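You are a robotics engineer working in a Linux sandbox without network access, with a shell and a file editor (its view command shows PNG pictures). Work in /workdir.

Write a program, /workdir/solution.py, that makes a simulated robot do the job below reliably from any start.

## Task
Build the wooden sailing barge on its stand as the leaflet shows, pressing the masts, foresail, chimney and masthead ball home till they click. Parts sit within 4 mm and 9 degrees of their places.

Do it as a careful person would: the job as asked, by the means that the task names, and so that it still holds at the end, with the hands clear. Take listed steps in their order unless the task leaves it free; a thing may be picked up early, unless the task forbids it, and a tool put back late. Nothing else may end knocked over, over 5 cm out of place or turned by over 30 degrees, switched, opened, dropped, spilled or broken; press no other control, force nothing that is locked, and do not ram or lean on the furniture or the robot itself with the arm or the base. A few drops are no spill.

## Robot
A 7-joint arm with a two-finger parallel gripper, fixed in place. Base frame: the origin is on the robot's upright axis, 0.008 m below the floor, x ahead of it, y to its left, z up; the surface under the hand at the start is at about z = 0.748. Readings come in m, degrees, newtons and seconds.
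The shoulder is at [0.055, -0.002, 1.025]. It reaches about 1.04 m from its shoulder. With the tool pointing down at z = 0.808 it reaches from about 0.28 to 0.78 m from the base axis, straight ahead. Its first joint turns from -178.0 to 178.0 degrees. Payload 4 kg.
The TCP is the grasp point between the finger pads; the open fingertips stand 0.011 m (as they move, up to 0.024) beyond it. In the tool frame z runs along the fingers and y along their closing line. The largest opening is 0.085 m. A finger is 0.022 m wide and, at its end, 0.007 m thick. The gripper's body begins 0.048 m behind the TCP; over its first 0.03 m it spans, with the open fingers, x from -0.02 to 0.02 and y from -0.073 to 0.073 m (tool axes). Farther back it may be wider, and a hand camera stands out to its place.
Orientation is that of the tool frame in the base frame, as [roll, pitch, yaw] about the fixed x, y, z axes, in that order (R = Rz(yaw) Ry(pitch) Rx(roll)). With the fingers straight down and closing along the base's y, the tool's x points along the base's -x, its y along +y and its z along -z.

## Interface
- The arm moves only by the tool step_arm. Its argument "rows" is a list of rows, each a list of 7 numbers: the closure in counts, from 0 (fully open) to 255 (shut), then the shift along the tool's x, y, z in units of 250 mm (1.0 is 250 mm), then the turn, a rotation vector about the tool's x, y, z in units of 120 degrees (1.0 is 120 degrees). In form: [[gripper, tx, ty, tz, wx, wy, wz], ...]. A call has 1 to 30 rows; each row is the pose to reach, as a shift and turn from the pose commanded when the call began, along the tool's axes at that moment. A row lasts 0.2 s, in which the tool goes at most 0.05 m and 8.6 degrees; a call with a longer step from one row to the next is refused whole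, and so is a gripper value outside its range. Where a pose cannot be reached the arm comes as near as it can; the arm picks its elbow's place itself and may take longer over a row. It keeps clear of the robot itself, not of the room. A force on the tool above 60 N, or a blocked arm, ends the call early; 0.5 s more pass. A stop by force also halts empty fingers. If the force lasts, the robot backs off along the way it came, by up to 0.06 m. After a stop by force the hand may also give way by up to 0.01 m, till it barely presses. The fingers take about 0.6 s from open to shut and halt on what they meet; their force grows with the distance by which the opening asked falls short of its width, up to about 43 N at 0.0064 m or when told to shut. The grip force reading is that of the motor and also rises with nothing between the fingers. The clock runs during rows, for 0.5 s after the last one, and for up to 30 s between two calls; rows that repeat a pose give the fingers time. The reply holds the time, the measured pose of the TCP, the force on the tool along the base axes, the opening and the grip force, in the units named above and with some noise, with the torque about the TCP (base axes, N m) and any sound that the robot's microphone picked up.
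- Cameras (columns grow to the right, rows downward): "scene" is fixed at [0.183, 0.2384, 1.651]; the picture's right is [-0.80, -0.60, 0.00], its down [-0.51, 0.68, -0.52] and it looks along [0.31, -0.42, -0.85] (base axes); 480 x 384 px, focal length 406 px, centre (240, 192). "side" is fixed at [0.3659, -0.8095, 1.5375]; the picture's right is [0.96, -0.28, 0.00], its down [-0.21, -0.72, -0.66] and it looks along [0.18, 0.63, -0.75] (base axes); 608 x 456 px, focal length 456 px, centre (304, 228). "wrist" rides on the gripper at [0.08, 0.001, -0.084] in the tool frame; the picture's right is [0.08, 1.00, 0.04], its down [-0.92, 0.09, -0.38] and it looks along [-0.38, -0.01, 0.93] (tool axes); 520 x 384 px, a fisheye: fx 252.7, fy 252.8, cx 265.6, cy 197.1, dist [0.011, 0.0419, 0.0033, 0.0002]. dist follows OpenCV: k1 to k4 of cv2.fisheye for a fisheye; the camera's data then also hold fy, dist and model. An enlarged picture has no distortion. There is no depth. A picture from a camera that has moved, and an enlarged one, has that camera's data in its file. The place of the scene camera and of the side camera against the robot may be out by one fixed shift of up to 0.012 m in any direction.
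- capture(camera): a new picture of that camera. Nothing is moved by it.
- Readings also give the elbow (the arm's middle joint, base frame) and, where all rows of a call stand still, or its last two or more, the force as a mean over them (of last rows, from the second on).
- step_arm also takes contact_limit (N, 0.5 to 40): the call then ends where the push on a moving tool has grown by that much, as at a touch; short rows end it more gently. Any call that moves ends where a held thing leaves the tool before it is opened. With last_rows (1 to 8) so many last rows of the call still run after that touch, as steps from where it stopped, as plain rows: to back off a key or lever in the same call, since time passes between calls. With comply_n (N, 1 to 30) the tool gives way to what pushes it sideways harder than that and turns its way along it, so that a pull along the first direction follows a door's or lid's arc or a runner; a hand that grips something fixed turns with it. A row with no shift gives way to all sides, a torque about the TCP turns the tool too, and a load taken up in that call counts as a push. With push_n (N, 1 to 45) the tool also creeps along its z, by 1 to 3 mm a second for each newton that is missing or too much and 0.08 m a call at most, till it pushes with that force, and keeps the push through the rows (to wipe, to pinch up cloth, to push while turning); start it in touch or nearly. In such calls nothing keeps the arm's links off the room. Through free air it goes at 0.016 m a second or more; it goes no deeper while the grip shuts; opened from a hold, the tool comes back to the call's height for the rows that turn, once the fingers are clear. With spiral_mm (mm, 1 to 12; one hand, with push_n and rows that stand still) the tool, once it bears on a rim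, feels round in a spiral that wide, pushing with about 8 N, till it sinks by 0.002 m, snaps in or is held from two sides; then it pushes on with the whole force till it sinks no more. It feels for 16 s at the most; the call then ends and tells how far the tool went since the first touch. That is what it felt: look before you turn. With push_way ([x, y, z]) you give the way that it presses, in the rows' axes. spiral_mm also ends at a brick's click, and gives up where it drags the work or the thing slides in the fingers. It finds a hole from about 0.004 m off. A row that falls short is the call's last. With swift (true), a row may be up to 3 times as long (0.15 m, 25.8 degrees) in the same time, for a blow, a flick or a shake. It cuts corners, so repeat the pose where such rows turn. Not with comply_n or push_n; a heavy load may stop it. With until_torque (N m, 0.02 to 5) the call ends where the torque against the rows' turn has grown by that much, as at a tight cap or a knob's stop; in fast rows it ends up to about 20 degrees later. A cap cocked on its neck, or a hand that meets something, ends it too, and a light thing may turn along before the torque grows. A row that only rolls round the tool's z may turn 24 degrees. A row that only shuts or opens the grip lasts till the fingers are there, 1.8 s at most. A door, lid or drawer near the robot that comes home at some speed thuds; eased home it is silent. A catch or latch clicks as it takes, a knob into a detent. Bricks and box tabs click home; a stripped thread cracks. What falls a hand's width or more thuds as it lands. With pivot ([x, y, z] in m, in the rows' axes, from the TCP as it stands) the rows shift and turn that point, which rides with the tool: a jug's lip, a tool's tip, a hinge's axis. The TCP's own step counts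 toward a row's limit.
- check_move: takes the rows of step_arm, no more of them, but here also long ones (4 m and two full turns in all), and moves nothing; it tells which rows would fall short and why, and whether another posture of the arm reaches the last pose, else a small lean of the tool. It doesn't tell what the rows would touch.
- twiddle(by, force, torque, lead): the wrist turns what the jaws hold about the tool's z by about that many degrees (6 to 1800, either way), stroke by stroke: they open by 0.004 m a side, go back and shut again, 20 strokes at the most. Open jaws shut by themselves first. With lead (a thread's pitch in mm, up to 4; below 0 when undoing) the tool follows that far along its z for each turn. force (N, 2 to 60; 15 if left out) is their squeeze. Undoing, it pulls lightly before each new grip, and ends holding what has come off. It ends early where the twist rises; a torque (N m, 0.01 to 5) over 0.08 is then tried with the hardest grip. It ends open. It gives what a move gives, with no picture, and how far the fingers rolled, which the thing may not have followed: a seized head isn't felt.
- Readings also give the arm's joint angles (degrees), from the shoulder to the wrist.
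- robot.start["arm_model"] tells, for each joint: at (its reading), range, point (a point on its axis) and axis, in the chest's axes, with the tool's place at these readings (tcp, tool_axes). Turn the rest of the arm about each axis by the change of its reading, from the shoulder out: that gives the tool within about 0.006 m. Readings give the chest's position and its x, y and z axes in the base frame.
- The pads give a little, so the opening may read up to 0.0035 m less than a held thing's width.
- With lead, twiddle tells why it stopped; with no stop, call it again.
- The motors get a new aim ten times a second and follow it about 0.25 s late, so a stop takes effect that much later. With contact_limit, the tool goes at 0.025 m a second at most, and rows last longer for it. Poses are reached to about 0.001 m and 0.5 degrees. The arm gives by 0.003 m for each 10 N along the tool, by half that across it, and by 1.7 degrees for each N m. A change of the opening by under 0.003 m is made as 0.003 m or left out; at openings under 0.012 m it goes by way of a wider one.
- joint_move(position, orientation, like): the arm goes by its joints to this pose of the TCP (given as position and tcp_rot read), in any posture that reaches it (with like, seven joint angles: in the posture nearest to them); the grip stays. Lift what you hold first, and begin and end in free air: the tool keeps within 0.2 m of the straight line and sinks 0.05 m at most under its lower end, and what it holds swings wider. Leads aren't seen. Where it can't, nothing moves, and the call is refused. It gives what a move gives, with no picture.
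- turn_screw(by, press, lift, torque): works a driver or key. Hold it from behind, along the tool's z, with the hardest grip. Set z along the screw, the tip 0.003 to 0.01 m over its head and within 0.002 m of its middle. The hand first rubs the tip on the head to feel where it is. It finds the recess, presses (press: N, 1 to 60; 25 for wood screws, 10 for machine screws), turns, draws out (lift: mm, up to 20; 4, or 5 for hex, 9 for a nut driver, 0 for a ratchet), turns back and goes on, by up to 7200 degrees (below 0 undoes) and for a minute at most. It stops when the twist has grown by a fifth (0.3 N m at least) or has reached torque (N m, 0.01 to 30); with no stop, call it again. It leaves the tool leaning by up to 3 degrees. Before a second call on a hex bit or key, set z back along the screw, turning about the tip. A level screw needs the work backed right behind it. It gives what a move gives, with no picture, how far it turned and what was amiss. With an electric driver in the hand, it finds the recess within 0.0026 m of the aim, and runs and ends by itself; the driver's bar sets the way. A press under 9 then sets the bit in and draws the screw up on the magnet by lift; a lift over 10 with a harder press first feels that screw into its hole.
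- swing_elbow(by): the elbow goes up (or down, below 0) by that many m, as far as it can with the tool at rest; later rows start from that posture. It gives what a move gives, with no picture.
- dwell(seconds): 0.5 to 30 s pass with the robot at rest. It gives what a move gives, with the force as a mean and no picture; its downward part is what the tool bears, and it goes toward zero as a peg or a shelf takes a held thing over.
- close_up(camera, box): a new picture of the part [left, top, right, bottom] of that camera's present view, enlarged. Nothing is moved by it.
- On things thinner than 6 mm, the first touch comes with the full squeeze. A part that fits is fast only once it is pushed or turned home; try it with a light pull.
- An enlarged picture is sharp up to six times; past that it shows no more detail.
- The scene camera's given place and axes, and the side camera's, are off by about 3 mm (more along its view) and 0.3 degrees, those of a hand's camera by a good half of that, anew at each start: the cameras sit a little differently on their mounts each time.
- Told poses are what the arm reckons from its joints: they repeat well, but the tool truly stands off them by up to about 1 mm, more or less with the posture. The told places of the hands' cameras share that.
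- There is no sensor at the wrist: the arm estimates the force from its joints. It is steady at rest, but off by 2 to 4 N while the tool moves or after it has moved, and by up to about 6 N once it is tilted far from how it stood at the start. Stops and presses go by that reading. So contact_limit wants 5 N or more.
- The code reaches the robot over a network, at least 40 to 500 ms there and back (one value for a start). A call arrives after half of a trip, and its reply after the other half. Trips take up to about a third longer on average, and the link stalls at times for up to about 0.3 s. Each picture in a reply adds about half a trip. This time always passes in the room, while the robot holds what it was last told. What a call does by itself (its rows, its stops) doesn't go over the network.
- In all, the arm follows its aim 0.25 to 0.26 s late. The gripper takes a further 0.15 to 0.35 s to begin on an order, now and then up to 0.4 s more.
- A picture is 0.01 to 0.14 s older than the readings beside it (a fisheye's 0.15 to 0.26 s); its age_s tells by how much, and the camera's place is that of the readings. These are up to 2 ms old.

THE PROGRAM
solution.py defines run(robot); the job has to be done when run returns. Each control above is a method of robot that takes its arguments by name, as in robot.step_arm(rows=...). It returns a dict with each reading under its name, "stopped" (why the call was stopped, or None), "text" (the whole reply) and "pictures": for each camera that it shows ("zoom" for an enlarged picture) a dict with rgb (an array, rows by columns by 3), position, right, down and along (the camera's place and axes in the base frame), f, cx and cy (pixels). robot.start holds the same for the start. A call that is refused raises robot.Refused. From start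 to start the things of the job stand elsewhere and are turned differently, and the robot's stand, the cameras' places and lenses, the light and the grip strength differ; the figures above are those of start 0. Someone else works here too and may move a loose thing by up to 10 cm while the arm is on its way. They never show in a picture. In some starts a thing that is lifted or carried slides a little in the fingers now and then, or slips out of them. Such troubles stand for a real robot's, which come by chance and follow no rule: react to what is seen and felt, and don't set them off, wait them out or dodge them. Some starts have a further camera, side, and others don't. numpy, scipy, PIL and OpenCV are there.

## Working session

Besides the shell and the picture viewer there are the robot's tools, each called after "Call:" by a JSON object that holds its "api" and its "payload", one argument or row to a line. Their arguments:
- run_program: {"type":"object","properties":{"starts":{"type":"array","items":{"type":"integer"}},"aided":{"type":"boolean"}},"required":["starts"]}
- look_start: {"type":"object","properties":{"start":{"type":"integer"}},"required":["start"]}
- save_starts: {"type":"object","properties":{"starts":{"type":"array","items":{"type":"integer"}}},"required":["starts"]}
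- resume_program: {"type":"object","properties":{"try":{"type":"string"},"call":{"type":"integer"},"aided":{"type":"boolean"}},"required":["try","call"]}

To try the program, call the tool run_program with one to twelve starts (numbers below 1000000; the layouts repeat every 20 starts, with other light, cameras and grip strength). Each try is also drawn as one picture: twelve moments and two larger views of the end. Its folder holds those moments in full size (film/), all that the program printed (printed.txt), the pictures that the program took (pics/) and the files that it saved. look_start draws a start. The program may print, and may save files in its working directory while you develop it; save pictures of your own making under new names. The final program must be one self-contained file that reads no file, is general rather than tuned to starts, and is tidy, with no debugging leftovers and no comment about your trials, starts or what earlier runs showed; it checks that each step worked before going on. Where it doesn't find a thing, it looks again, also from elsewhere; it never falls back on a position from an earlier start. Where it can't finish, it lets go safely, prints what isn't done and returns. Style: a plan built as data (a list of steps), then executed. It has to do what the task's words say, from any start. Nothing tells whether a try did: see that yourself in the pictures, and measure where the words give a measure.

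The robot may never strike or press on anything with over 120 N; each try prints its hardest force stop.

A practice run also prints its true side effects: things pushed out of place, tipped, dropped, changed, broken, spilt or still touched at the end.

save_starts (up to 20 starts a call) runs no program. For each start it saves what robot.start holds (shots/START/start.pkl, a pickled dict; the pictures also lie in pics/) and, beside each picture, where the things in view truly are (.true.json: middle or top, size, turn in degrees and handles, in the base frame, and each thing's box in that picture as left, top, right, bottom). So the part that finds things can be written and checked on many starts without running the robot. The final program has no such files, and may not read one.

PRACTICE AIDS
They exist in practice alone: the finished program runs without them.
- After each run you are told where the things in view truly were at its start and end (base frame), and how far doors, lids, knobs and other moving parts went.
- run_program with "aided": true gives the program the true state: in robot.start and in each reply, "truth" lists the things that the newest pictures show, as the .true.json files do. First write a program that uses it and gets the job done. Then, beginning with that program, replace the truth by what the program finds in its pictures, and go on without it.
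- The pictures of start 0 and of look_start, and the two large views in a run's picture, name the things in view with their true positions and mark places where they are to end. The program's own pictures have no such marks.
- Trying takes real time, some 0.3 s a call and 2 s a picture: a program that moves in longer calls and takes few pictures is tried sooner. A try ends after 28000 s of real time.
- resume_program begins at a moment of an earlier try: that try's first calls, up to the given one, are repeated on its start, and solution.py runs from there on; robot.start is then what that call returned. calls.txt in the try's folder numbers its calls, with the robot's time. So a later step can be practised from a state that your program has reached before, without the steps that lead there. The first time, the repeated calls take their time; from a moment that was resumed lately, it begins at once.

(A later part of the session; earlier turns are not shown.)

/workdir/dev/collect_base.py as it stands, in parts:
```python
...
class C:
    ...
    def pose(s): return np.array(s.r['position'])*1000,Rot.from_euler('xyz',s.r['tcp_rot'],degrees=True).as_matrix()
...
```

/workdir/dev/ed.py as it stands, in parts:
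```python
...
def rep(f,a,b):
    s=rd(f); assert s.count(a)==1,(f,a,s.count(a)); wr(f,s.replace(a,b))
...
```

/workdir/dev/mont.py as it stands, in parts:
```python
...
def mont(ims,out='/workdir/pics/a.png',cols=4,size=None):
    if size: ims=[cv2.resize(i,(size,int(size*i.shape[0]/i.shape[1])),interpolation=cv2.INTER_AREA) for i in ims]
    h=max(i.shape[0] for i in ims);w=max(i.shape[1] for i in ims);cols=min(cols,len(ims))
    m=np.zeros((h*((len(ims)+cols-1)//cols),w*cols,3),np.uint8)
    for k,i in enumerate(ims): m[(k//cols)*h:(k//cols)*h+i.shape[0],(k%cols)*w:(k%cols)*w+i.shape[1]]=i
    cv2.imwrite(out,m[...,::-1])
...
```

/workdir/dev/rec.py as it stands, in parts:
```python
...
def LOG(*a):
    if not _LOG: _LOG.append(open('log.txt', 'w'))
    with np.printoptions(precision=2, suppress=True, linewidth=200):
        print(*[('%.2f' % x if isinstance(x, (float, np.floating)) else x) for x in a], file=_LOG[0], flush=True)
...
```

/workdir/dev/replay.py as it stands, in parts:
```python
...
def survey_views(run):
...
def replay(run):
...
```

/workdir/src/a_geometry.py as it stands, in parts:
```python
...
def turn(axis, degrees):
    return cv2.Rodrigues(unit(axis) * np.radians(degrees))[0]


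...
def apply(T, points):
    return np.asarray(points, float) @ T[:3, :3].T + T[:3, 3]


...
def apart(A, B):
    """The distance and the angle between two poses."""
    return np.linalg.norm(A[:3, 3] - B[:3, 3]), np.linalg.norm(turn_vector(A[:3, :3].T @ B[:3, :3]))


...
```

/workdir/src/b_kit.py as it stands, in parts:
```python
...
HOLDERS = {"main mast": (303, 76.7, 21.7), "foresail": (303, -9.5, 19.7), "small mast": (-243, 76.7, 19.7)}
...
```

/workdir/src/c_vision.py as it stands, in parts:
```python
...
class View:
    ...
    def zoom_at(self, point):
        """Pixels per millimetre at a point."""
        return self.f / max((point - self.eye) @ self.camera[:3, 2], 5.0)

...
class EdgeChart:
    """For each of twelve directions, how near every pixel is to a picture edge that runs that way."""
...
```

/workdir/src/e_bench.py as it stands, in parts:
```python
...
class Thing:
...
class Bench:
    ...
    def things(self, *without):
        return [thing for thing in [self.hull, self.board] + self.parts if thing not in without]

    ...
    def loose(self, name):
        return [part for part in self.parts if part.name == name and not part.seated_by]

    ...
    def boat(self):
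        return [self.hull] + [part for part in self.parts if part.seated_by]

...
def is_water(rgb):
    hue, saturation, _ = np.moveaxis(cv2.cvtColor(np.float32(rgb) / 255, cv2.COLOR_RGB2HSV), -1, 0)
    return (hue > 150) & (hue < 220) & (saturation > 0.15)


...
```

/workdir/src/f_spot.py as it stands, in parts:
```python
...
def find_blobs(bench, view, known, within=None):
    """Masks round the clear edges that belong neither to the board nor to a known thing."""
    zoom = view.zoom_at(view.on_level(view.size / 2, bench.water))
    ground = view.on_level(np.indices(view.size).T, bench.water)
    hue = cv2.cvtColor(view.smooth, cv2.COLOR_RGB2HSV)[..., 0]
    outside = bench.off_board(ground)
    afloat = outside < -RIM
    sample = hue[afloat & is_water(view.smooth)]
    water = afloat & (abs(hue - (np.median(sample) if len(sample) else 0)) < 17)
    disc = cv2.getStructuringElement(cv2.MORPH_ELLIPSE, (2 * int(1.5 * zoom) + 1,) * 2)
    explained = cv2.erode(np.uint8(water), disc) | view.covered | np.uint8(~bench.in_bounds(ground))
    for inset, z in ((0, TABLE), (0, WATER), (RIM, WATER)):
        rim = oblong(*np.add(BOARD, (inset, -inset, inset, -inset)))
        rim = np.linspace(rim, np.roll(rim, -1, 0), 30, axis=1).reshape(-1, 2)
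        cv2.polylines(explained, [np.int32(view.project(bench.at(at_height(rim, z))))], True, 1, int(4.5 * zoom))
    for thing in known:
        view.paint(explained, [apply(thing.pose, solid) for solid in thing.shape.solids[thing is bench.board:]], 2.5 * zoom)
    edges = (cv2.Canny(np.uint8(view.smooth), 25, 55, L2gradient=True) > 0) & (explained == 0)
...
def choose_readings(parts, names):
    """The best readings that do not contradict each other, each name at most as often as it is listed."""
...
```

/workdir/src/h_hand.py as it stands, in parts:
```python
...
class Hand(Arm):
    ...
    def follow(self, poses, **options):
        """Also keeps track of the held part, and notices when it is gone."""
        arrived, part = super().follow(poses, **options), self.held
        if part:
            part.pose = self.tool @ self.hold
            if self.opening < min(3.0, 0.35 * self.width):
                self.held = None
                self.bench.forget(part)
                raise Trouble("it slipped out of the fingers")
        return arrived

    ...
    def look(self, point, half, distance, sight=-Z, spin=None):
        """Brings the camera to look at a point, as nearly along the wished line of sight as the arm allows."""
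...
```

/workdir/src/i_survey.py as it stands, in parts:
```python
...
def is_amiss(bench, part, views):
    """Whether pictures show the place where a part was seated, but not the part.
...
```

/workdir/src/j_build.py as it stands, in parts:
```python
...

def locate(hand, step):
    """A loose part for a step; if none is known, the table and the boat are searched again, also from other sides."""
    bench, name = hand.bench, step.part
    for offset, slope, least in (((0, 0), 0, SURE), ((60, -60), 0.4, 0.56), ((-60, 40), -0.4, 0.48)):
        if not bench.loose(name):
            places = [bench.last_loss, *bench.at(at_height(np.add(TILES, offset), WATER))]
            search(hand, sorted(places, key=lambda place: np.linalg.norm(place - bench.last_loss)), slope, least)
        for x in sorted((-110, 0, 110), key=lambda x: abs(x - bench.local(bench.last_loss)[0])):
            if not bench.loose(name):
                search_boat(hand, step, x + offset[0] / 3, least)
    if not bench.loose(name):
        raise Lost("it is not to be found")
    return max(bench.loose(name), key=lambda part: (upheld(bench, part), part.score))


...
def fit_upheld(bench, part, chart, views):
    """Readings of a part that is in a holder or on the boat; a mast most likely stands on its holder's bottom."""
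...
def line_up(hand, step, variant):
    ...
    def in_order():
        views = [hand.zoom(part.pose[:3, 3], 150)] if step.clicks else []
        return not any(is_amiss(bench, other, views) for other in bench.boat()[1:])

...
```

```bash
cd /workdir && L=runs/042_start124/log.txt; grep -v '^  #' $L | grep -v '^watch' | grep -B3 -A22 'GONE' | cut -c1-200 | head -50; echo; L=runs/042_start122/log.txt; grep -B14 -A12 'not loose' $L | cut -c1-220 | sed 's/j \[[^]]*\]//'
```

```text
amiss? deck cabin 1 0.80/0.98/0.8 0.77/0.98/0.9
amiss? starboard leeboard 1 0.37/0.39/1.6 0.38/0.38/1.9
amiss? starboard leeboard 2 0.22/0.65/1.1 0.27/0.65/3.5
GONE starboard leeboard
amiss? port leeboard 1 0.73/0.98/0.1 0.72/0.97/0.2
amiss? windlass 1 0.73/0.89/0.5 0.74/0.90/0.7
TROUBLE chimney an earlier part has left its seat
STEP starboard leeboard
search starboard 0.75 [ 24. -82. -37.] 90 ; missing []
recognise starboard leeboard 1 score 0.79 moved [ 0.28 -0.67  0.  ] axis 0.5 up [-0.  1.  0.] other 0.00 vs truth 
recognise starboard leeboard 2 score 0.79 moved [-0.33  0.09  0.12] axis 0.5 up [-0.  1.  0.] other 0.00 vs truth 
take starboard leeboard cost 13.57 width 17.19 opening 29.19 polar [-13. 530. 781.  -0.   0.  17.] put [-49. 493. 773.   0.   0.  94.] axis [1. 0. 0.] tip [ 0. -8.  7.]
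hold starboard leeboard [0.82, 0.85] [193, 92] 0.83 slid [ 0.39 -0.19  0.41] turned [-0.3  -0.58  0.21] vs truth 
recognise starboard leeboard 1 score 0.71 moved [-0.17 -0.18 -0.03] axis 0.5 up [-0.  1.  0.] other 0.00 vs truth 
recognise starboard leeboard 2 score 0.76 moved [0.29 0.19 0.34] axis 0.5 up [0. 1. 0.] other 0.00 vs truth 
take starboard leeboard cost 10.76 width 17.19 opening 29.19 polar [-52. 496. 769.  44.   5. -83.] put [-43. 480. 772. -45. -19. -38.] axis [-1. -0.  0.] tip [ 0. -5. 14.]
hold starboard leeboard [0.91, 0.0] [172, 0] 0.91 slid [-0.04  0.14 -0.03] turned [ 0.15  0.12 -0.05] vs truth 
recognise starboard leeboard 1 score 0.91 moved [-0.16  0.25 -1.21] axis 0.1 up [-0.37  0.    0.93] other 0.51 vs truth 
recognise starboard leeboard 2 score 0.78 moved [-0.54  0.03  0.12] axis 0.2 up [-0.37  0.    0.93] other 0.00 vs truth 
take starboard leeboard cost 2.19 width 17.19 opening 23.19 polar [-43. 485. 773. -20.  11. 135.] put [ -8. 583. 831.  -1.   7.   6.] axis [1. 0. 0.] tip [0. 2. 7.]
hold starboard leeboard [0.92, 0.58] [125, 169] 0.76 slid [-0.19  0.24 -0.22] turned [0.4  0.16 0.05] vs truth 
host hull [0.96 0.49 0.45] [-0.81 -0.04  0.  ] boat [-0.07 -0.73 -0.  ]
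hold starboard leeboard [0.95, 0.85] [110, 160] 0.89 slid [-0.17  0.36 -0.15] turned [ 0.28 -0.46  0.23] vs truth 
line_up [ 0.55  0.71 12.25] 1.02
host hull [0.93 0.46 0.52] [ 0.13 -0.05  0.  ] boat [-0.02 -0.59 -0.  ]
hold starboard leeboard [0.94, 0.78] [107, 161] 0.85 slid [-0.15  0.36 -0.16] turned [ 0.27 -0.55  0.27] vs truth 

  #565 close_up wrist
recognise main mast 1 score 0.78 moved [ 0.2   2.03 -1.18] axis 1.7 up [ 0.03 -0.    1.  ] other 0.00 vs truth 
  #566 step_arm 9  t 914.90 [ 703.8 -286.7  946.5] F [0.3, 1.6, 0.7] op 85.3  mean force: [0.37, 1.11, 0.49]
  #567 close_up wrist
recognise main mast 2 score 0.61 moved [-0.57  0.78  0.13] axis 0.1 up [ 0.03 -0.    1.  ] other 0.00 vs truth 
take main mast cost 0.24 width 7.57 opening 19.57 polar [-24. 715. 903.   5. -14.  26.] put [ -4. 574. 952.   2. -15.   6.] axis [1. 0. 0.] tip [  0.   3. 133.]
  #568 step_arm 3  t 917.60 [ 703.8 -286.6  946.8] F [0.4, 1.7, 0.7] op 19.5  mean force: [0.38, 1.62, 0.56]
  #569 step_arm 3  t 918.70 [ 707.2 -286.   932.2] F [0.9, 2.1, 0.5] op 19.5  mean force: [0.87, 1.51, 0.05]
  #570 step_arm 12 {'contact_limit': 6} t 921.70 [ 715.1 -286.8  902.6] F [0.3, 0.1, -0.1] op 19.5  mean force: [0.81, 0.13, 0.19]
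  #571 step_arm 3  t 923.30 [ 715.  -287.3  902.8] F [2.0, -1.2, -0.6] op 7.6  mean force: [1.55, -0.54, -0.43]
  #572 step_arm 5  t 924.90 [ 713.7 -287.5  903.2] F [1.8, -1.3, -12.9] op 7.6  mean force: [2.27, -1.39, -12.96]
  #573 step_arm 3  t 926.80 [ 716.7 -286.8  914.5] F [2.0, 2.0, 0.5] op 7.6  mean force: [0.2, 1.49, 0.09]
  #574 step_arm 3  t 929.10 [ 716.3 -286.4  915.6] F [-0.4, -0.1, 0.0] op 19.5  mean force: [0.51, 1.34, -1.13]
  #575 step_arm 6  t 930.80 [ 704.5 -285.6  958.7] F [1.1, 0.5, -1.0] op 19.5  mean force: [0.9, 0.79, -0.95]
TROUBLE main mast what the fingers took is not loose
  #576 step_arm 7  t 932.80 [ 663.5 -221.7 1020.4] F [0.8, -0.5, -1.3] op 19.5  mean force: [0.37, 0.5, -0.81]
  #577 close_up wrist
  #578 close_up wrist
  #579 close_up wrist
  #580 close_up wrist
  #581 step_arm 9  t 935.90 [ 658.2 -312.9 1012.8] F [-0.1, 1.5, -0.3] op 19.5  mean force: [-0.01, 1.32, -0.37]
  #582 close_up wrist
  #583 close_up wrist
  #584 step_arm 10  t 939.80 [ 629.2  -98.5 1020.7] F [1.7, 0.0, -0.1] op 19.5  mean force: [1.23, 0.4, 0.16]
  #585 close_up wrist
  #586 close_up wrist
  #587 step_arm 11  t 943.00 [ 470.1 -303.6 1020.8] F [1.8, -0.4, 0.8] op 19.5  mean force: [2.01, -0.35, 0.64]
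```

```bash
cd /workdir && L=runs/042_start122/log.txt; grep -v '^  #' $L | grep -v '^watch' | grep -A14 'not loose' | cut -c1-200; grep -v '^  #' $L | grep -v '^watch' | grep -B3 -A3 'lifebuoy 1 0.0' | cut -c1-150 | head -20; sed -n 118,150p src/b_kit.py
```

```text
TROUBLE main mast what the fingers took is not loose
search main mast 0.53 [251.  76.  34.] 2 ; missing ['main mast']
search boat 110.00 main mast 0.18 [ 62.98 -20.77  60.02] [ 0.83 -0.01 -0.55]
search boat 0.00 main mast 0.38 [-27.03 -29.39  69.59] [-1.    0.01  0.  ]
search boat -110.00 main mast 0.23 [-60.19 -28.62  68.69] [-1.   -0.01 -0.03]
search main mast 0.56 [349.  79.  33.] 2 ; missing []
recognise main mast 1 score 0.12 moved [-1.1   1.97  3.36] axis 1.8 up [0.01 0.01 1.  ] other 0.00 vs truth 
TROUBLE main mast it is no longer where it was
search main mast 0.48 [251.  76.  34.] 2 ; missing ['main mast']
search boat 110.00 main mast 0.19 [ 85.41 -20.48  68.17] [ 0.86 -0.06 -0.51]
search boat 0.00 main mast 0.37 [-26.74 -29.87  64.74] [-1.  0.  0.]
search boat -110.00 main mast 0.31 [-42.79 -28.55  73.95] [-0.98 -0.01  0.2 ]
search missing ['main mast']
search boat 130.00 main mast 0.21 [ 66.37 -21.54  60.91] [ 0.91 -0.01 -0.41]
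search boat 20.00 main mast 0.33 [-20.93 -30.34  71.65] [-1.    0.   -0.01]
hold small mast [0.78, 0.73] [199, 193] 0.80 slid [0.16 0.14 0.06] turned [-0.5   0.69 -0.12] vs truth 
host hull [0.89 0.82 0.82] [-0.25  0.01 -0.  ] boat [-0.33 -0.31 -0.02]
amiss? barrel 1 0.56/0.86/0.6 0.57/0.86/1.0
amiss? lifebuoy 1 0.09/0.02/0.2 0.10/0.02/0.4
refind board 0.79 [ 0.22 -0.18 -0.  ] 0.04
refind hull 0.82 [-0.17  0.22 -0.  ] 0.07
amiss? barrel 1 0.70/0.87/0.4 0.70/0.87/0.5
--
amiss? windlass 1 0.66/0.84/0.7 0.65/0.83/0.8
host hull [0.89 0.81 0.81] [-0.28  0.02 -0.  ] boat [-0.53 -0.37 -0.02]
amiss? barrel 1 0.55/0.87/0.6 0.55/0.87/1.0
amiss? lifebuoy 1 0.04/0.00/0.2 0.08/0.02/1.7
hold small mast [0.92, 0.81] [203, 191] 0.87 slid [-0.17  0.2  -0.12] turned [-0.16  0.01 -0.08] vs truth 
line_up [-0.23 -0.34 13.02] 0.50
host hull [0.9  0.83 0.83] [ 0.01  0.03 -0.  ] boat [-0.56 -0.36 -0.02]
    "topsail": Design(
        [prism("wood", square(15.13), 0, 33), mouth(square(8.52), 33), mouth(square(10.1), 0),
         plate("ochre", [(-7.56, 33), (-81.8, 6.44), (-7.56, 1.08)], -1.82, 1.82)],
        1, 44.5, mast_grips(15.13, 8, 33, [Y]) + [Grip(X, (-7.56, 7.56, *span, 16, 24), 1.5) for span in ((4.5, 7.5), (-7.5, -4.5))]
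        + [Grip(Z, (-7.5, 7.5, -7.5, 7.5, 0, 33)), Grip(Y, (-40, -22, -1.82, 1.82, 6, 22), 2.5),
           Grip(Y, (-58, -40, -1.82, 1.82, 5, 16), 3.0)]),
    "masthead ball": Design(
        [turned("red", (13, 0), (18.2, 3.9), (18.8, 8.6), (16.6, 13.35), (13.9, 15.8), (9.9, 17.7), (4.9, 18.8)),
         mouth(circle(8), 0)],
        ROUND, 8.0, [Grip(Y, (-2, 2, -9.4, 9.4, 2, 12))]),
}

PLAN = [
    Step("port leeboard", "hull", (11.16, 38.3, 0), False),
    Step("starboard leeboard", "hull", (11.16, -38.3, 0), False),
    Step("rudder", "hull", (-155.4, 0, 0), False),
    Step("windlass", "hull", (118.38, 0, 0), False),
    Step("short hatch cover", "hull", (81.98, 0, 0), False),
    Step("long hatch cover", "hull", (-16.6, 0, 0), False),
    Step("deck cabin", "hull", (-88.36, 0, 0), False),
    Step("barrel", "long hatch cover", (-33.9, 0, 15), False),
    Step("barrel", "long hatch cover", (-11.3, 0, 15), False),
    Step("barrel", "long hatch cover", (11.3, 0, 15), False),
    Step("barrel", "long hatch cover", (33.9, 0, 15), False),
    Step("lifebuoy", "short hatch cover", (0, 0, 15.05), False),
    Step("chimney", "deck cabin", (0, 0, 20.42), True),
    Step("foresail", "hull", (143.28, 0, 0), True),
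    Step("main mast", "hull", (45.63, 0, 0), True),
    Step("small mast", "hull", (-122.83, 0, 0), True),
    Step("topsail", "main mast", (0, 0, 127.5), False),
    Step("masthead ball", "main mast", (0, 0, 164), True),
]
```

View /workdir/runs/042_start124/film.png

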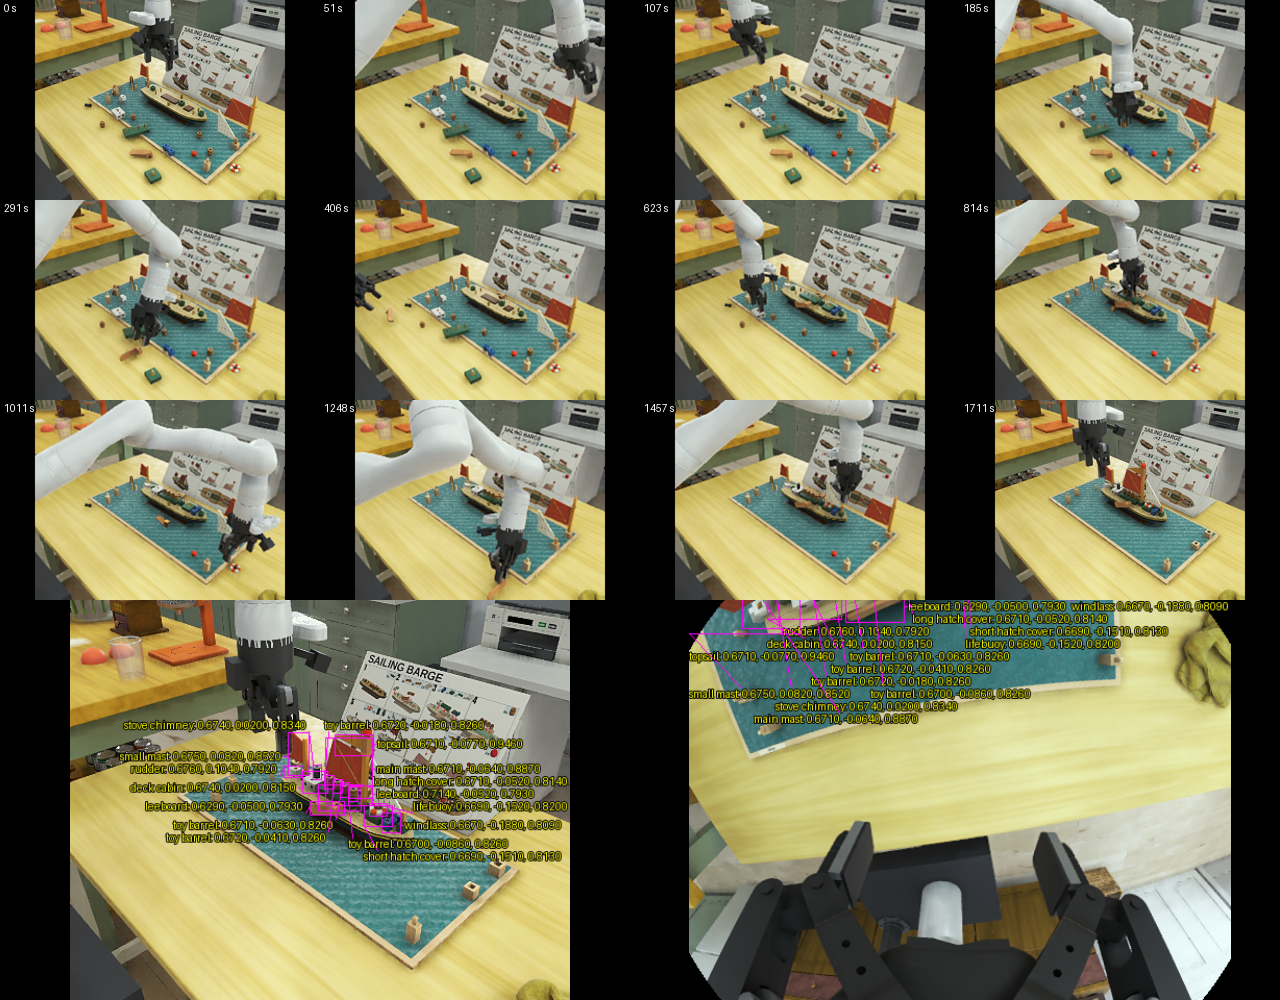

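```bash
cd /workdir && L=runs/042_start124/log.txt; awk '{for(i=1;i<=NF;i++) if($i=="t") t=$(i+1)} t>800 && t<1015' $L | grep -E 'STEP|TROUBLE|heard|^take|insert|search' | cut -c1-210 | sed 's/j \[[^]]*\]//' | head -30;  L=runs/042_start122/log.txt; grep -v '^  #' $L | grep -v '^watch' | grep -A40 'not loose' | tail -26 | cut -c1-170
```

```text
insert barrel off [0.4  0.23 0.23]
STEP barrel
search barrel 0.58 [-52. -62. -36.] 24 ; missing ['barrel']
search boat 0.00 barrel 0.24 [ 13.69 -38.45  33.94] [ 0.98  0.14 -0.15]
search boat -110.00 barrel 0.19 [-52.61 -48.38  -0.54] [ 0.95 -0.27  0.17]
search boat 110.00 barrel 0.17 [138.35  -1.04  16.81] [ 1.    0.06 -0.  ]
search barrel 0.82 [-52. -62. -36.] 32 ; missing []
take barrel cost 2.70 width 19.24 opening 31.24 polar [ -1. 542. 781. -16.  -8.  -1.] put [-10. 614. 843.  37.  -5.  83.] axis [0. 1. 0.] tip [2. 0. 4.]
insert barrel off [ 0.17 -0.26 -1.37]
STEP lifebuoy
take lifebuoy cost 1.08 width 35.26 opening 47.26 polar [-39. 665. 767.   0.   0. -66.] put [-14. 627. 840.   0.   0. 102.] axis [0. 1. 0.] tip [0. 0. 3.]
search boat -90.00 main mast 0.28 [-39.58 -29.11  74.43] [-0.98  0.    0.21]
search main mast 0.69 [250.  76.  35.] 1 ; missing []
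recognise main mast 1 score 0.82 moved [ 0.01 -0.63 -0.12] axis 0.3 up [ 0.03 -0.    1.  ] other 0.00 vs truth 
recognise main mast 2 score 0.79 moved [-0.18  0.16  0.13] axis 0.1 up [ 0.03 -0.    1.  ] other 0.00 vs truth 
take main mast cost 0.24 width 7.57 opening 19.57 polar [-24. 715. 904.   5. -14.  26.] put [ -4. 574. 952.   2. -15.   6.] axis [1. 0. 0.] tip [  0.   3. 133.]
lifts boat? 0.83 0.37 0.33 0.26
hold main mast [0.81, 0.72] [181, 210] 0.80 slid [-0.01  0.13 -0.06] turned [-0.12  0.24  0.06] vs truth 
host hull [0.93 0.54 0.4 ] [-0.07 -0.   -0.  ] boat [-0.35 -0.16 -0.01]
amiss? deck cabin 1 0.82/0.98/0.8 0.78/0.98/0.8
amiss? barrel 1 0.79/0.96/1.0 0.80/0.96/1.1
amiss? lifebuoy 1 0.69/0.96/0.5 0.71/0.96/0.5
amiss? barrel 1 0.72/0.88/1.2 0.71/0.90/1.4
amiss? port leeboard 1 0.71/0.94/0.5 0.70/0.95/0.4
amiss? barrel 1 0.64/0.85/1.5 0.66/0.86/1.8
amiss? barrel 1 0.65/0.85/0.8 0.66/0.85/1.0
amiss? windlass 1 0.76/0.88/0.4 0.77/0.88/0.7
hold main mast [0.89, 0.74] [90, 208] 0.83 slid [-0.18  0.17 -0.17] turned [-0.19  0.2   0.16] vs truth 
line_up [-0.43  0.48 12.09] 0.14
host hull [0.84 0.52 0.55] [-0.01  0.05 -0.  ] boat [-0.4  -0.17 -0.01]
hold main mast [0.87, 0.75] [93, 209] 0.83 slid [-0.1   0.12 -0.11] turned [-0.18  0.19  0.18] vs truth 
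line_up [-0.23  0.4   0.95] 0.16
insert main mast off [-0.49  0.05  1.66]
host hull [0.78 0.61 0.63] [-0.56 -0.17 -0.  ] boat [-0.24 -0.75 -0.01]
inspect main mast 1 0.74 [-0.03  0.08  0.82] [0.04 0.   0.12]
astray [-0.5   0.23 -0.  ]
refind board 0.80 [ 0.04 -0.1  -0.  ] 0.04
```

```bash
cd /workdir && cat src/g_grasp.py; sed -n 1,50p src/b_kit.py
```

```text
# ---------------------------------------------------------------- choosing grasps

STANDOFF, LIFT, HOVER, NUDGE, PUSH_GAP = 45.0, 32.0, 6.0, 50.0, 2.5
REGRASP_COST = 2.5
ASIDES, DEPTHS = np.arange(-18, 18.1, 1.0), np.arange(-8.2, 10.1, 1.3)

Grasps = namedtuple("Grasps", "tools widths costs")
Move = namedtuple("Move", "cost grasp width start opening goal release")


def pad_places(face, cloud, width):
    """For offsets of the fingertips across and along the tool: the share of a face that they cover, if they fit."""
    shares = np.einsum("an,dn->ad", np.clip((11 - abs(face[:, 0] - ASIDES[:, None])) / 3, 0, 1),
                       np.clip((DEPTHS[:, None] - face[:, 2]) / 3, 0, 1)) / len(face)
    for (_, half), (y0, y1), (_, end) in finger_boxes(width + 5):
        x, _, z = cloud[(cloud[:, 1] > y0 - 1.5) & (cloud[:, 1] < y1 + 1.5)].T
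        beside = abs(x - ASIDES[:, None]) < half + 1.2
        behind = z - DEPTHS[:, None] < end - fingertip(width) + 1.2
        shares[beside @ behind.T] = 0
    return shares


@functools.lru_cache(maxsize=None)
def grasps_of(name, scale):
    """Tool poses in a part's frame; one costs more the less of its grip's faces the pads cover."""
    cloud, found = Shape(KIT[name].pieces, scale).cloud, []
    for axis, box, cost in KIT[name].grips:
        across = np.abs(axis).argmax()
        frame, box = turn_onto(np.eye(3)[across], axis), np.reshape(box, (3, 2)) * scale
        centre, width = frame @ box.mean(1), np.ptp(box[across])
        face = np.array(list(itertools.product(*np.linspace(*box.T, 15, axis=1)))) @ frame.T - centre
        face, area = face[abs(face @ axis) < 0.01], np.ptp(box, axis=1).prod() / width
        for swing in [90] if KIT[name].turns == ROUND and across == 2 else np.arange(0, 360, 7.5):
            ahead = turn(axis, swing) @ frame[:, across - 1]
            rotation = np.c_[np.cross(axis, ahead), axis, ahead]
            covered = area * pad_places(face @ rotation, (cloud - centre) @ rotation, width)
            costs = (3.5 * ramp(covered / min(area, 140), 1, 0.18) + 0.4 * (1 - covered / min(area, 240)).clip(0)
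                     + ASIDES[:, None] ** 2 / 200 + (-3 - DEPTHS).clip(0) / 5 + cost)
            choices = {(costs[:, d].argmin(), d) for d in range(len(DEPTHS))}
            choices |= {((costs[:, d] + 9 * (ASIDES / aside < 1)).argmin(), d)
                        for aside in (-13, -7, 7, 13) for d in range(2, len(DEPTHS), 3)}
            for up in [rest[2] for rest in rest_turns(name) if abs(rest[2] @ axis) < 0.2 < -rest[2] @ ahead]:
                x, y, z = up @ rotation
                over_top = ASIDES[:, None] * x + DEPTHS * z - 11 * abs(x) - (width / 2 + 8) * abs(y) - ((cloud - centre) @ up).min()
                choices |= {divmod((costs + 99 * (over_top < room)).argmin(), len(DEPTHS)) for room in (1.5, 2.2)}
            for (a, d), flip in itertools.product(choices, (0, 180) if KIT[name].turns == 1 else (0,)):
                tool = pose(centre + rotation @ (ASIDES[a], 0, DEPTHS[d] - fingertip(width)), rotation @ turn(Z, flip))
                found += [(tool, width, costs[a, d])] if np.isfinite(costs[a, d]) else []
    return Grasps(*map(np.array, zip(*found)))


def pushes_of(shape):
    """Tool poses in an upright part's frame with the shut fingertips just over the top of its axis."""
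    post = shape.corners[np.hypot(*shape.corners[:, :2].T) < 9]
    found = []
    for yaw, lean, ahead in itertools.product(range(0, 360, 15), range(-30, 31, 10), range(0, 12, 2)):
        rotation = turn(Z, yaw) @ turn(Y, lean) @ DOWNWARD
        height = (((post - ahead * X) @ rotation[:, 2]).min() - PUSH_GAP) / rotation[2, 2]
        tool = pose((ahead, 0, height) - fingertip(0) * rotation[:, 2], rotation)
        overhang = (abs(apply(inverse(tool), post[:, 2].max() * Z)[:2]) - (11, 7)).max()
        if overhang < -0.9 and gap(tool, finger_boxes(0), shape.skin) > PUSH_GAP - 0.1:
            found.append((tool, 0.0, ramp(overhang, -5, 0) + (ahead + abs(lean)) / 20))
    return Grasps(*map(np.array, zip(*found)))


def nudges_of(hand, part, way):
    """Tool poses in a lying part's frame with the shut fingertips behind it, to push it one way, or else on its top."""
    cloud, fingers = part.cloud(), finger_boxes(6) + [(0, 0), (0, 0), (-STANDOFF, 0)]
    foot = np.r_[cloud[:, :2].mean(0), cloud[:, 2].min() - min(hand.bench.height(cloud).min(), 0) + PUSH_GAP]
    outward = unit((foot - hand.shoulder) * (X + Y))
    aside, ahead = 0.35 * part.shape.radius * np.cross(Z, way), 0.5 * part.shape.radius * way
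    starts = [(foot, -way, 0), (foot + aside, -way, 2), (foot - aside, -way, 2), (foot, Z, 3), (foot + ahead, Z, 3)]
    found = []
    leans = [(0, 0), (-25, 0), (25, 0), (0, 20), (0, -20), (0, -38), (-22, -25), (22, -25)]
    for (spot, back, cost), (roll, pitch), yaw in itertools.product(starts, leans, range(0, 360, 90)):
        lean = turn(outward, roll) @ turn(np.cross(Z, outward), pitch)
        rotation = lean @ np.c_[way, np.cross(Z, way), Z] @ turn(Z, yaw) @ DOWNWARD
        corners = box_corners(fingers).reshape(-1, 3) @ rotation.T
        tool = start = pose(spot - corners[corners[:, 2] < corners[:, 2].min() + 0.5].mean(0), rotation)
        while gap(tool, fingers, cloud, PUSH_GAP) < PUSH_GAP:
            tool = shifted(tool, 2 * back)
        found.append((inverse(part.pose) @ tool, 0.0, np.inf if tool is start else cost + np.hypot(roll, pitch) / 30))
    return Grasps(*map(np.array, zip(*found)))


def plan_nudge(hand, part):
    """The move that pushes a lying part some way towards open ground, round whatever stands in between."""
    cloud, obstacles = thinned(part.cloud() * (X + Y), 8.0), hand.bench.obstacles(part)
    walls = cKDTree(obstacles[obstacles[:, 2] > part.cloud()[:, 2].min() + 4] * (X + Y))
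    shifts = level_shifts(12 * 36, 12).reshape(73, 73, 3)
    room = walls.query(cloud + shifts[:, :, None], distance_upper_bound=50)[0]
    out = abs(np.linalg.norm((part.middle() + shifts - hand.shoulder)[..., :2], axis=-1) - 490)
    toll = 1 + (room.min(-1) < 20) + 2 * (room.min(-1) < 5) + 15 * (room < 5).mean(-1) + (out - 230).clip(0) / 30
    left = np.where((room.min(-1) > 45) & (out < 120), 0, 1e4)
    for _ in range(100):
        left = np.minimum(left, toll + cv2.erode(left, cv2.getStructuringElement(cv2.MORPH_CROSS, (3, 3))))
        left = np.minimum(left, 1.4 * toll + cv2.erode(left, np.ones((3, 3))))
    ways = at_height(circle(2, sides=16), 0)
    cells = tuple(np.rint(36 + np.multiply.outer(ways[:, :2].T, np.linspace(1, NUDGE / 12, 5))).astype(int))
    detours = (toll[cells].sum(1) + left[cells][:, -1]) / 3
    best = None
    for k in detours.argsort()[:10]:
        grasps = nudges_of(hand, part, ways[k])
        ends = [Reach(hand, part, shifted(part.pose, share * NUDGE * ways[k])[None], grasps, detours[k] / 3) for share in (0, 0.5, 1)]
        best = cheapest(ends, best.cost if best else np.inf) or best
    if best is None:
        raise Trouble("there is no room for the fingers beside it")
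    return best


class Reach:
    """What each grasp costs with a part at each of some poses; the room for the hand is checked on demand.

    Without grasps, that of the held part is meant; it gets the slack that was kept in reserve when it was chosen.
    """

    def __init__(self, hand, part, poses, grasps=None, extra=0.0):
        self.hand, self.part, self.poses = hand, part, poses
        self.grasps = grasps or Grasps(inverse(hand.hold)[None], np.array([hand.width]), np.zeros(1))
        self.slack = 0.0 if grasps else SLACK
        points = hand.bench.obstacles(part)
        away = np.linalg.norm(points - apply(poses[0], part.shape.middle), axis=1)
        self.close = points[away < part.shape.radius + 90]
        self.points = np.concatenate([self.close, thinned(points[away < part.shape.radius + 420], 9.0)])
        self.tools = poses[:, None] @ self.grasps.tools
        slant = angle(self.tools[..., :3, 2], -Z)
        self.costs = np.where(slant > 100, np.inf, (slant / 55) ** 2) + np.reshape(extra, (-1, 1))
        for width in np.unique(self.grasps.widths):
            columns, corners = self.grasps.widths == width, box_corners(hand.boxes(width)).reshape(-1, 3)
            corners = corners[ConvexHull(corners).vertices]
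            lowest = (self.tools[:, columns, 2, :3] @ corners.T).min(-1) + self.tools[:, columns, 2, 3]
            self.costs[:, columns] += np.where(lowest < hand.bench.table - self.slack, np.inf, 0)
        tools = self.tools[np.isfinite(self.costs)]
        passing = [tools, tools @ pose((0, 0, -STANDOFF)), pose((0, 0, KIT[part.name].lead + 3 * HOVER)) @ tools]
        wrists = (False, True) if part.name in HOLDERS and part.pose[2, 2] < 0.7 < poses[0, 2, 2] or hand.cocked else (False,)
        self.costs[np.isfinite(self.costs)] += np.min([hand.strain(np.array(passing), self.slack, cocked).mean(0)
                                                       + COCKING_COST * cocked for cocked in wrists], 0)
        self.openings = {}

    def settle(self, column):
        """Checks the cheapest pose for a grasp; tells whether it had been checked before."""
        row = self.costs[:, column].argmin()
        if (row, column) in self.openings:
            return True
        hand, bench, own = self.hand, self.hand.bench, self.part.shape.cloud
        tool, grasp, width = self.tools[row, column], self.grasps.tools[column], self.grasps.widths[column]
        sweep, spare = np.array([(0, 0), (0, 0), (-STANDOFF, 0)]), self.slack / 4
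        shut = bench.room(tool, hand.body + sweep, self.points) - 3
        if shut < -11:
            self.costs[row, abs(self.grasps.tools[:, :3, :3] - grasp[:3, :3]).max((1, 2)) < 0.01] = np.inf
            return False
        shut = min(shut, bench.room(tool, finger_boxes(width), self.close), gap(grasp, hand.body + sweep, own))
        options = [(np.inf, 0.0)]
        for play in (6.0, 3.0) if shut + spare >= 1 else ():
            boxes = finger_boxes(width + 2 * play) + sweep
            room = min(shut, bench.room(tool, boxes, self.close))
            if gap(grasp, boxes, own) + spare > 1:
                options.append((2 * ramp(room + spare, 3.5, 1.0) + (6 - play) / 10, width + 2 * play))
                if room >= min(shut, 3.5):
                    break
        cost, self.openings[row, column] = min(options)
        self.costs[row, column] += cost
        return False

    def choice(self, column):
        row = self.costs[:, column].argmin()
        return self.poses[row], self.openings[row, column]


def cheapest(ends, limit=np.inf):
    """The cheapest move with one grasp that suits both of its ends, or None if none is under the limit."""
    grasps = ends[0].grasps
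    total = grasps.costs + sum(end.costs.min(0) for end in ends)
    while total.min() < limit:
        k = total.argmin()
        settled = all(end.settle(k) for end in ends[::-1])
        total[k] = grasps.costs[k] + sum(end.costs[:, k].min() for end in ends)
        if settled and total[k] == total.min() < limit:
            return Move(total[k], grasps.tools[k], grasps.widths[k], *ends[0].choice(k), *ends[-1].choice(k))
    return None


def grounded(bench, shape, T):
    return shifted(T, -bench.height(apply(T, shape.corners)).min() * Z)


def lying_poses(hand, part, rests):
    """Poses of a part, in each of some rotations and yaws, on a free spot that the arm reaches easily."""
    bench = hand.bench
    spots = bench.at(list(itertools.product(range(-280, 281, 14), range(-330, -110, 14), [WATER])))
    free = np.minimum(cKDTree(bench.obstacles(part)[:, :2]).query(spots[:, :2])[0], part.shape.radius + 45)
    merit = (free - abs(np.linalg.norm((spots - hand.shoulder)[:, :2], axis=1) - 490) / 8
             - np.linalg.norm(spots - part.middle(), axis=1) / 25 + 8 * (bench.off_board(spots) < 0)
             - np.maximum(bench.local(spots)[:, 1] + 125 + part.shape.radius, 0) / 3)
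    poses = [pose(spots[merit.argmax()], turn(Z, yaw) @ rest) @ pose(-part.shape.middle)
             for rest in rests for yaw in np.arange(0, yaw_span(part.name, rest), 45)]
    return np.array([grounded(bench, part.shape, T) for T in poses])


def shortfall(bench, name, T):
    """How far an upright mast stands above the bottom of its holder or socket."""
    return min(abs(T[2, 3] - floor) for floor in (bench.water, bench.hull.pose[2, 3])) if name in HOLDERS and T[2, 2] > 0.7 else 0.0


def stopovers(hand, part, seats=()):
    """Where a part can wait for a new grasp: a mast part way in its holder or, if it has fallen, also in its socket."""
    if part.name not in HOLDERS:
        return lying_poses(hand, part, rest_turns(part.name))
    fallen = part.pose[2, 2] < 0.7
    others, sail = cKDTree(hand.bench.obstacles(part)), part.shape.cloud[part.shape.cloud[:, 0] < -15]
    stops = [T @ pose(rise * Z, turn(Z, yaw)) for T in (hand.bench.holders[part.name], *seats[:int(fallen)])
             for rise in ((0, 6, 10) if fallen or hand.held else (0,)) for yaw in (0, 90, 180, 270)]
    stops = [T for T in stops if others.query(apply(T, sail))[0].min() > 6]
    return np.array([*stops, *lying_poses(hand, part, rest_turns(part.name)[:2])] if fallen else stops)


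def seating_goals(part, seat):
    """Pairs of a pose in which a part may be let go on its seat, and a cost."""
    return [(T, drop / 10) for drop in KIT[part.name].drops for T in alike(part.name, shifted(seat, drop * Z))]


def tipping_goals(bench, part, stops, costs):
    """Pairs of a slanting pose from which a part tips into one of some stopovers, and a cost, high if it may fall aside."""
    goals = []
    for k, heading, slant in itertools.product(np.flatnonzero(np.isfinite(costs)), range(0, 360, 90), (18, 36, 54)):
        up = stops[k][2, :3]
        hinge = turn(up, heading) @ unit(np.cross(up, np.eye(3)[abs(up).argmin()]))
        falls = [angle(topples_to(part.name, up @ turn(hinge, slant + 6) + sway * hinge), up) < 12 for sway in (0, -0.15, 0.15)]
        if falls[0]:
            T = grounded(bench, part.shape, stops[k] @ turned_about(np.eye(4), part.shape.middle, turn(hinge, slant)))
            goals += [(same, costs[k] + slant / 18 + 6 * falls.count(False)) for same in alike(part.name, T)]
    return goals


def plan_move(hand, part, seat, near=None, later=None):
    """The next move towards a seat, and whether it ends there rather than at a stopover for a new grasp.

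    Grasps like the tool pose near are preferred. With later, the hand at the bench as it is going to be,
    the part goes to a stopover that will suit then. Where no chain of grasps will do, the part is let tip over.
    """
    grasps = grasps_of(part.name, hand.bench.scale)
    first, start = (None, []) if hand.held else (grasps, [Reach(hand, part, alike(part.name, part.pose), grasps)])
    if near is not None:
        start[0].costs += np.minimum(sum(angle(start[0].tools[..., :3, k], near[:3, k]) for k in (0, 2)) / 80, 0.6)
    goals = seating_goals(part, seat)
    for seating in (True, False):
        ends, costs = map(np.array, zip(*goals))
        direct = None if later and seating else cheapest(start + [Reach(hand, part, ends, first, costs)])
        if direct and direct.cost < costs.min() + REGRASP_COST + 2:
            return direct, seating
        stops = stopovers(hand, part, [seat])
        takes = [Reach(later or hand, part, alike(part.name, T), grasps) for T in stops]
        onward, to_go = Reach(later or hand, part, ends, grasps, costs), np.full(len(stops), np.inf)
        poses = np.concatenate([again.poses for again in takes])
        drops = np.array([shortfall(hand.bench, part.name, T) for T in poses])
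        for _ in range(3):
            for k, again in enumerate(takes):
                move = cheapest([again, onward], min(onward.costs.min() + 14, to_go[k]))
                to_go[k] = min(to_go[k], move.cost + REGRASP_COST if move else np.inf)
            extra = np.repeat(to_go, KIT[part.name].turns) + drops / 6
            move = cheapest(start + [Reach(hand, part, poses, first, extra)], direct.cost if direct else np.inf)
            if move or direct:
                return move or direct, seating and not move
            onward = Reach(later or hand, part, poses, grasps, extra)
        goals = seating and part.name not in HOLDERS and tipping_goals(hand.bench, part, stops, to_go)
        if not goals:
            break
    raise Cramped("there is no room to grasp it")


# ---------------------------------------------------------------- the kit and the plan
# The hull's frame has its origin on the deck, x towards the bow and y to port. A seated part has the
# same axes, with its origin at the foot of its hole or post. The kit's true size is measured on the hull.

WATER, TABLE, STAND = -49.6, -58.3, 104.0
BOARD, RIM = (-342.5, 326.0, -199.8, 123.6), 10.4
HOLDERS = {"main mast": (303, 76.7, 21.7), "foresail": (303, -9.5, 19.7), "small mast": (-243, 76.7, 19.7)}
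ROUND = 24

Grip = namedtuple("Grip", "axis box cost", defaults=[0.0])
Design = namedtuple("Design", "pieces turns lead grips drops", defaults=[(0,)])
Step = namedtuple("Step", "part host place clicks")


def hull_pieces():
    side = [(-166, 34.5), (-132.45, 44.1), (-94.2, 47.95), (78.25, 47.95), (111.75, 42.2), (137.6, 30.65),
            (157, 16.1), (169, 3)]
    deck = np.array([(x, -y) for x, y in side] + side[::-1])
    pieces = [stack("wood", (deck * (0.9, 0.8), -30), (deck, 0))]
    for x, y in ((-155.4, 0), (11.16, 38.3), (11.16, -38.3)):
        pieces.append(peg(square, 6.78, 3.27, x, y, 0, 19.2, 2.83))
    for (x, height), y in itertools.product(((-88.36, 19.24), (118.38, 17.3)), (-15.3, 15.3)):
        pieces.append(peg(circle, 5.63, 2.47, x, y, 0, height, 3.7))
    for x, outer, inner in ((-122.83, 16, 10.85), (45.63, 17.9, 12.77), (143.28, 16, 10.85)):
        pieces += [prism("green", square(outer, x), 0, 17.3), mouth(square(inner, x), 17.3)]
    for x0, x1 in ((-58.15, 24.96), (67.21, 96.75)):
        foot, top = oblong(x0, x1, -16.66, 16.66), oblong(x0 + 1.9, x1 - 1.9, -14.75, 14.75)
        pieces.append(stack("wood", (foot, 0), (foot, 3.65), (top, 6.9)))
    return pieces


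def board_pieces():
    """The board first, then the hull's stand, the masts' holders and the bare posts."""
    pieces = [prism("wood", oblong(*BOARD), TABLE, WATER), prism("wood", oblong(-STAND, STAND, -46, 46), WATER, -40)]
    pieces += [prism("wood", square(side, x, y), WATER, WATER + 23) for x, y, side in HOLDERS.values()]
    pieces.append(prism("wood", square(7.7, -243), WATER, WATER + 30))
    for x, y, offset in ((-264.5, -96, 4), (-242, -158, 0), (293.5, -158, 0)):
        pieces += [prism("wood", square(16, x, y), WATER, WATER + 34),
                   peg(square, 6.75, 3.3, x + offset, y, WATER + 34, WATER + 52, 2.8)]
    return pieces + [mouth(oblong(*np.add(BOARD, (RIM, -RIM, RIM, -RIM))), WATER)]


def leeboard(side):
    blade = [(8.53, 14.58), (-8.94, 14.58), (-63.02, -2.51), (-66.65, -13.62), (-57.52, -26.41), (8.53, 1.91)]
    inner, joint, outer = side * np.array([-8.55, 10.45, 16.15])
    return Design([prism("wood", oblong(-8.53, 8.53, *sorted((inner, joint))), 0, 14.87), mouth(square(7.56), 14.87),
                   mouth(square(9.2), 0), plate("wood", blade, joint, outer)], 1, 19.2,
                  [Grip(Y, (-8.5, 8.5, inner, outer, 0, 14.8)), Grip(X, (-8.53, 8.53, inner, joint, 0, 14.8), 0.2),
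                   Grip(turn(Y, -20.4) @ Z, (-40, -8, joint, outer, -2.9, 18.0), 0.5)])
```

```bash
cd /workdir && cat > /tmp/e.py <<'E'
exec(open('/workdir/dev/ed.py').read())
rep('f_spot.py','''    hue = cv2.cvtColor(view.smooth, cv2.COLOR_RGB2HSV)[..., 0]
''','''    tones = cv2.cvtColor(view.smooth, cv2.COLOR_RGB2HSV)
''')
rep('f_spot.py','''    sample = hue[afloat & is_water(view.smooth)]
    water = afloat & (abs(hue - (np.median(sample) if len(sample) else 0)) < 17)
''','''    sample = tones[afloat & is_water(view.smooth)]
    hue, saturation, _ = np.median(sample, 0) if len(sample) else (0, np.inf, 0)
    water = afloat & (abs(tones[..., 0] - hue) < 17) & (tones[..., 1] > 0.6 * saturation)
''')
rep('h_hand.py','''            if self.opening < min(3.0, 0.35 * self.width):''','''            if self.opening < min(3.0, 0.35 * self.width) and not self.clicked:''')
rep('h_hand.py','''and notices when it is gone."""''','''and notices when it is gone without having clicked home."""''')
rep('j_build.py','''def locate(hand, step):''','''def search_holder(hand, name, slope, least):
    """Looks whether a mast has dropped back into its holder."""
    bench = hand.bench
    shape, holder = bench.shapes[name], bench.holders[name]
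    place = apply(holder, shape.middle * Z)
    view = hand.look(place, 30 + shape.radius, 260, holder[:3, :3] @ (slope, 0.6, -1))
    chart = EdgeChart(view, 2.0 * view.zoom_at(place))
    ways = [Thing(name, shape, holder @ pose(rotation=turn(Z, yaw))) for yaw in (0, 90, 180, 270)]
    readings = [part for way in ways for part in fit_upheld(bench, way, chart, [view])]
    bench.parts += choose_readings([part for part in readings if part.score > least], [name])
    LOG('search holder', name, np.array([part.score for part in readings]))  # DEV


def locate(hand, step):''')
rep('j_build.py','''        if not bench.loose(name):
            places = [bench.last_loss''','''        if not bench.loose(name) and name in HOLDERS:
            search_holder(hand, name, slope, least)
        if not bench.loose(name):
            places = [bench.last_loss''')
rep('j_build.py','''        return not any(is_amiss(bench, other, views) for other in bench.boat()[1:])''','''        return not any(is_amiss(bench, other, views) for other in bench.boat()[1:] if apart(other.pose, part.pose)[0] < 120)''')
E
python3 /tmp/e.py; cat > /tmp/t3.py <<'E'
exec(open('/workdir/dev/replay.py').read().split("if __name__")[0])
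for run in sys.argv[1:]:
    b,groups=survey_views(run); ims=[]
    for g in groups:
        v=g[0]; bl=find_blobs(b,v,b.things()); im=v.rgb.copy()
        for x in bl: cv2.drawContours(im,cv2.findContours(np.uint8(x.mask),0,1)[0],-1,(255,0,255),2)
        ims.append(im)
    mont(ims,'pics/a.png',4,400)
E
python3 dev/replay.py 043_start131; python3 /tmp/t3.py 043_start131
```

```text
043_start131 65s 14 of 15 short hat 0.80 [ -86. -155.  -35.] 0; barrel 0.78 [  63. -185.  -38.] 0; | false rudder 0.56 [-295. -188.  -20.]
```

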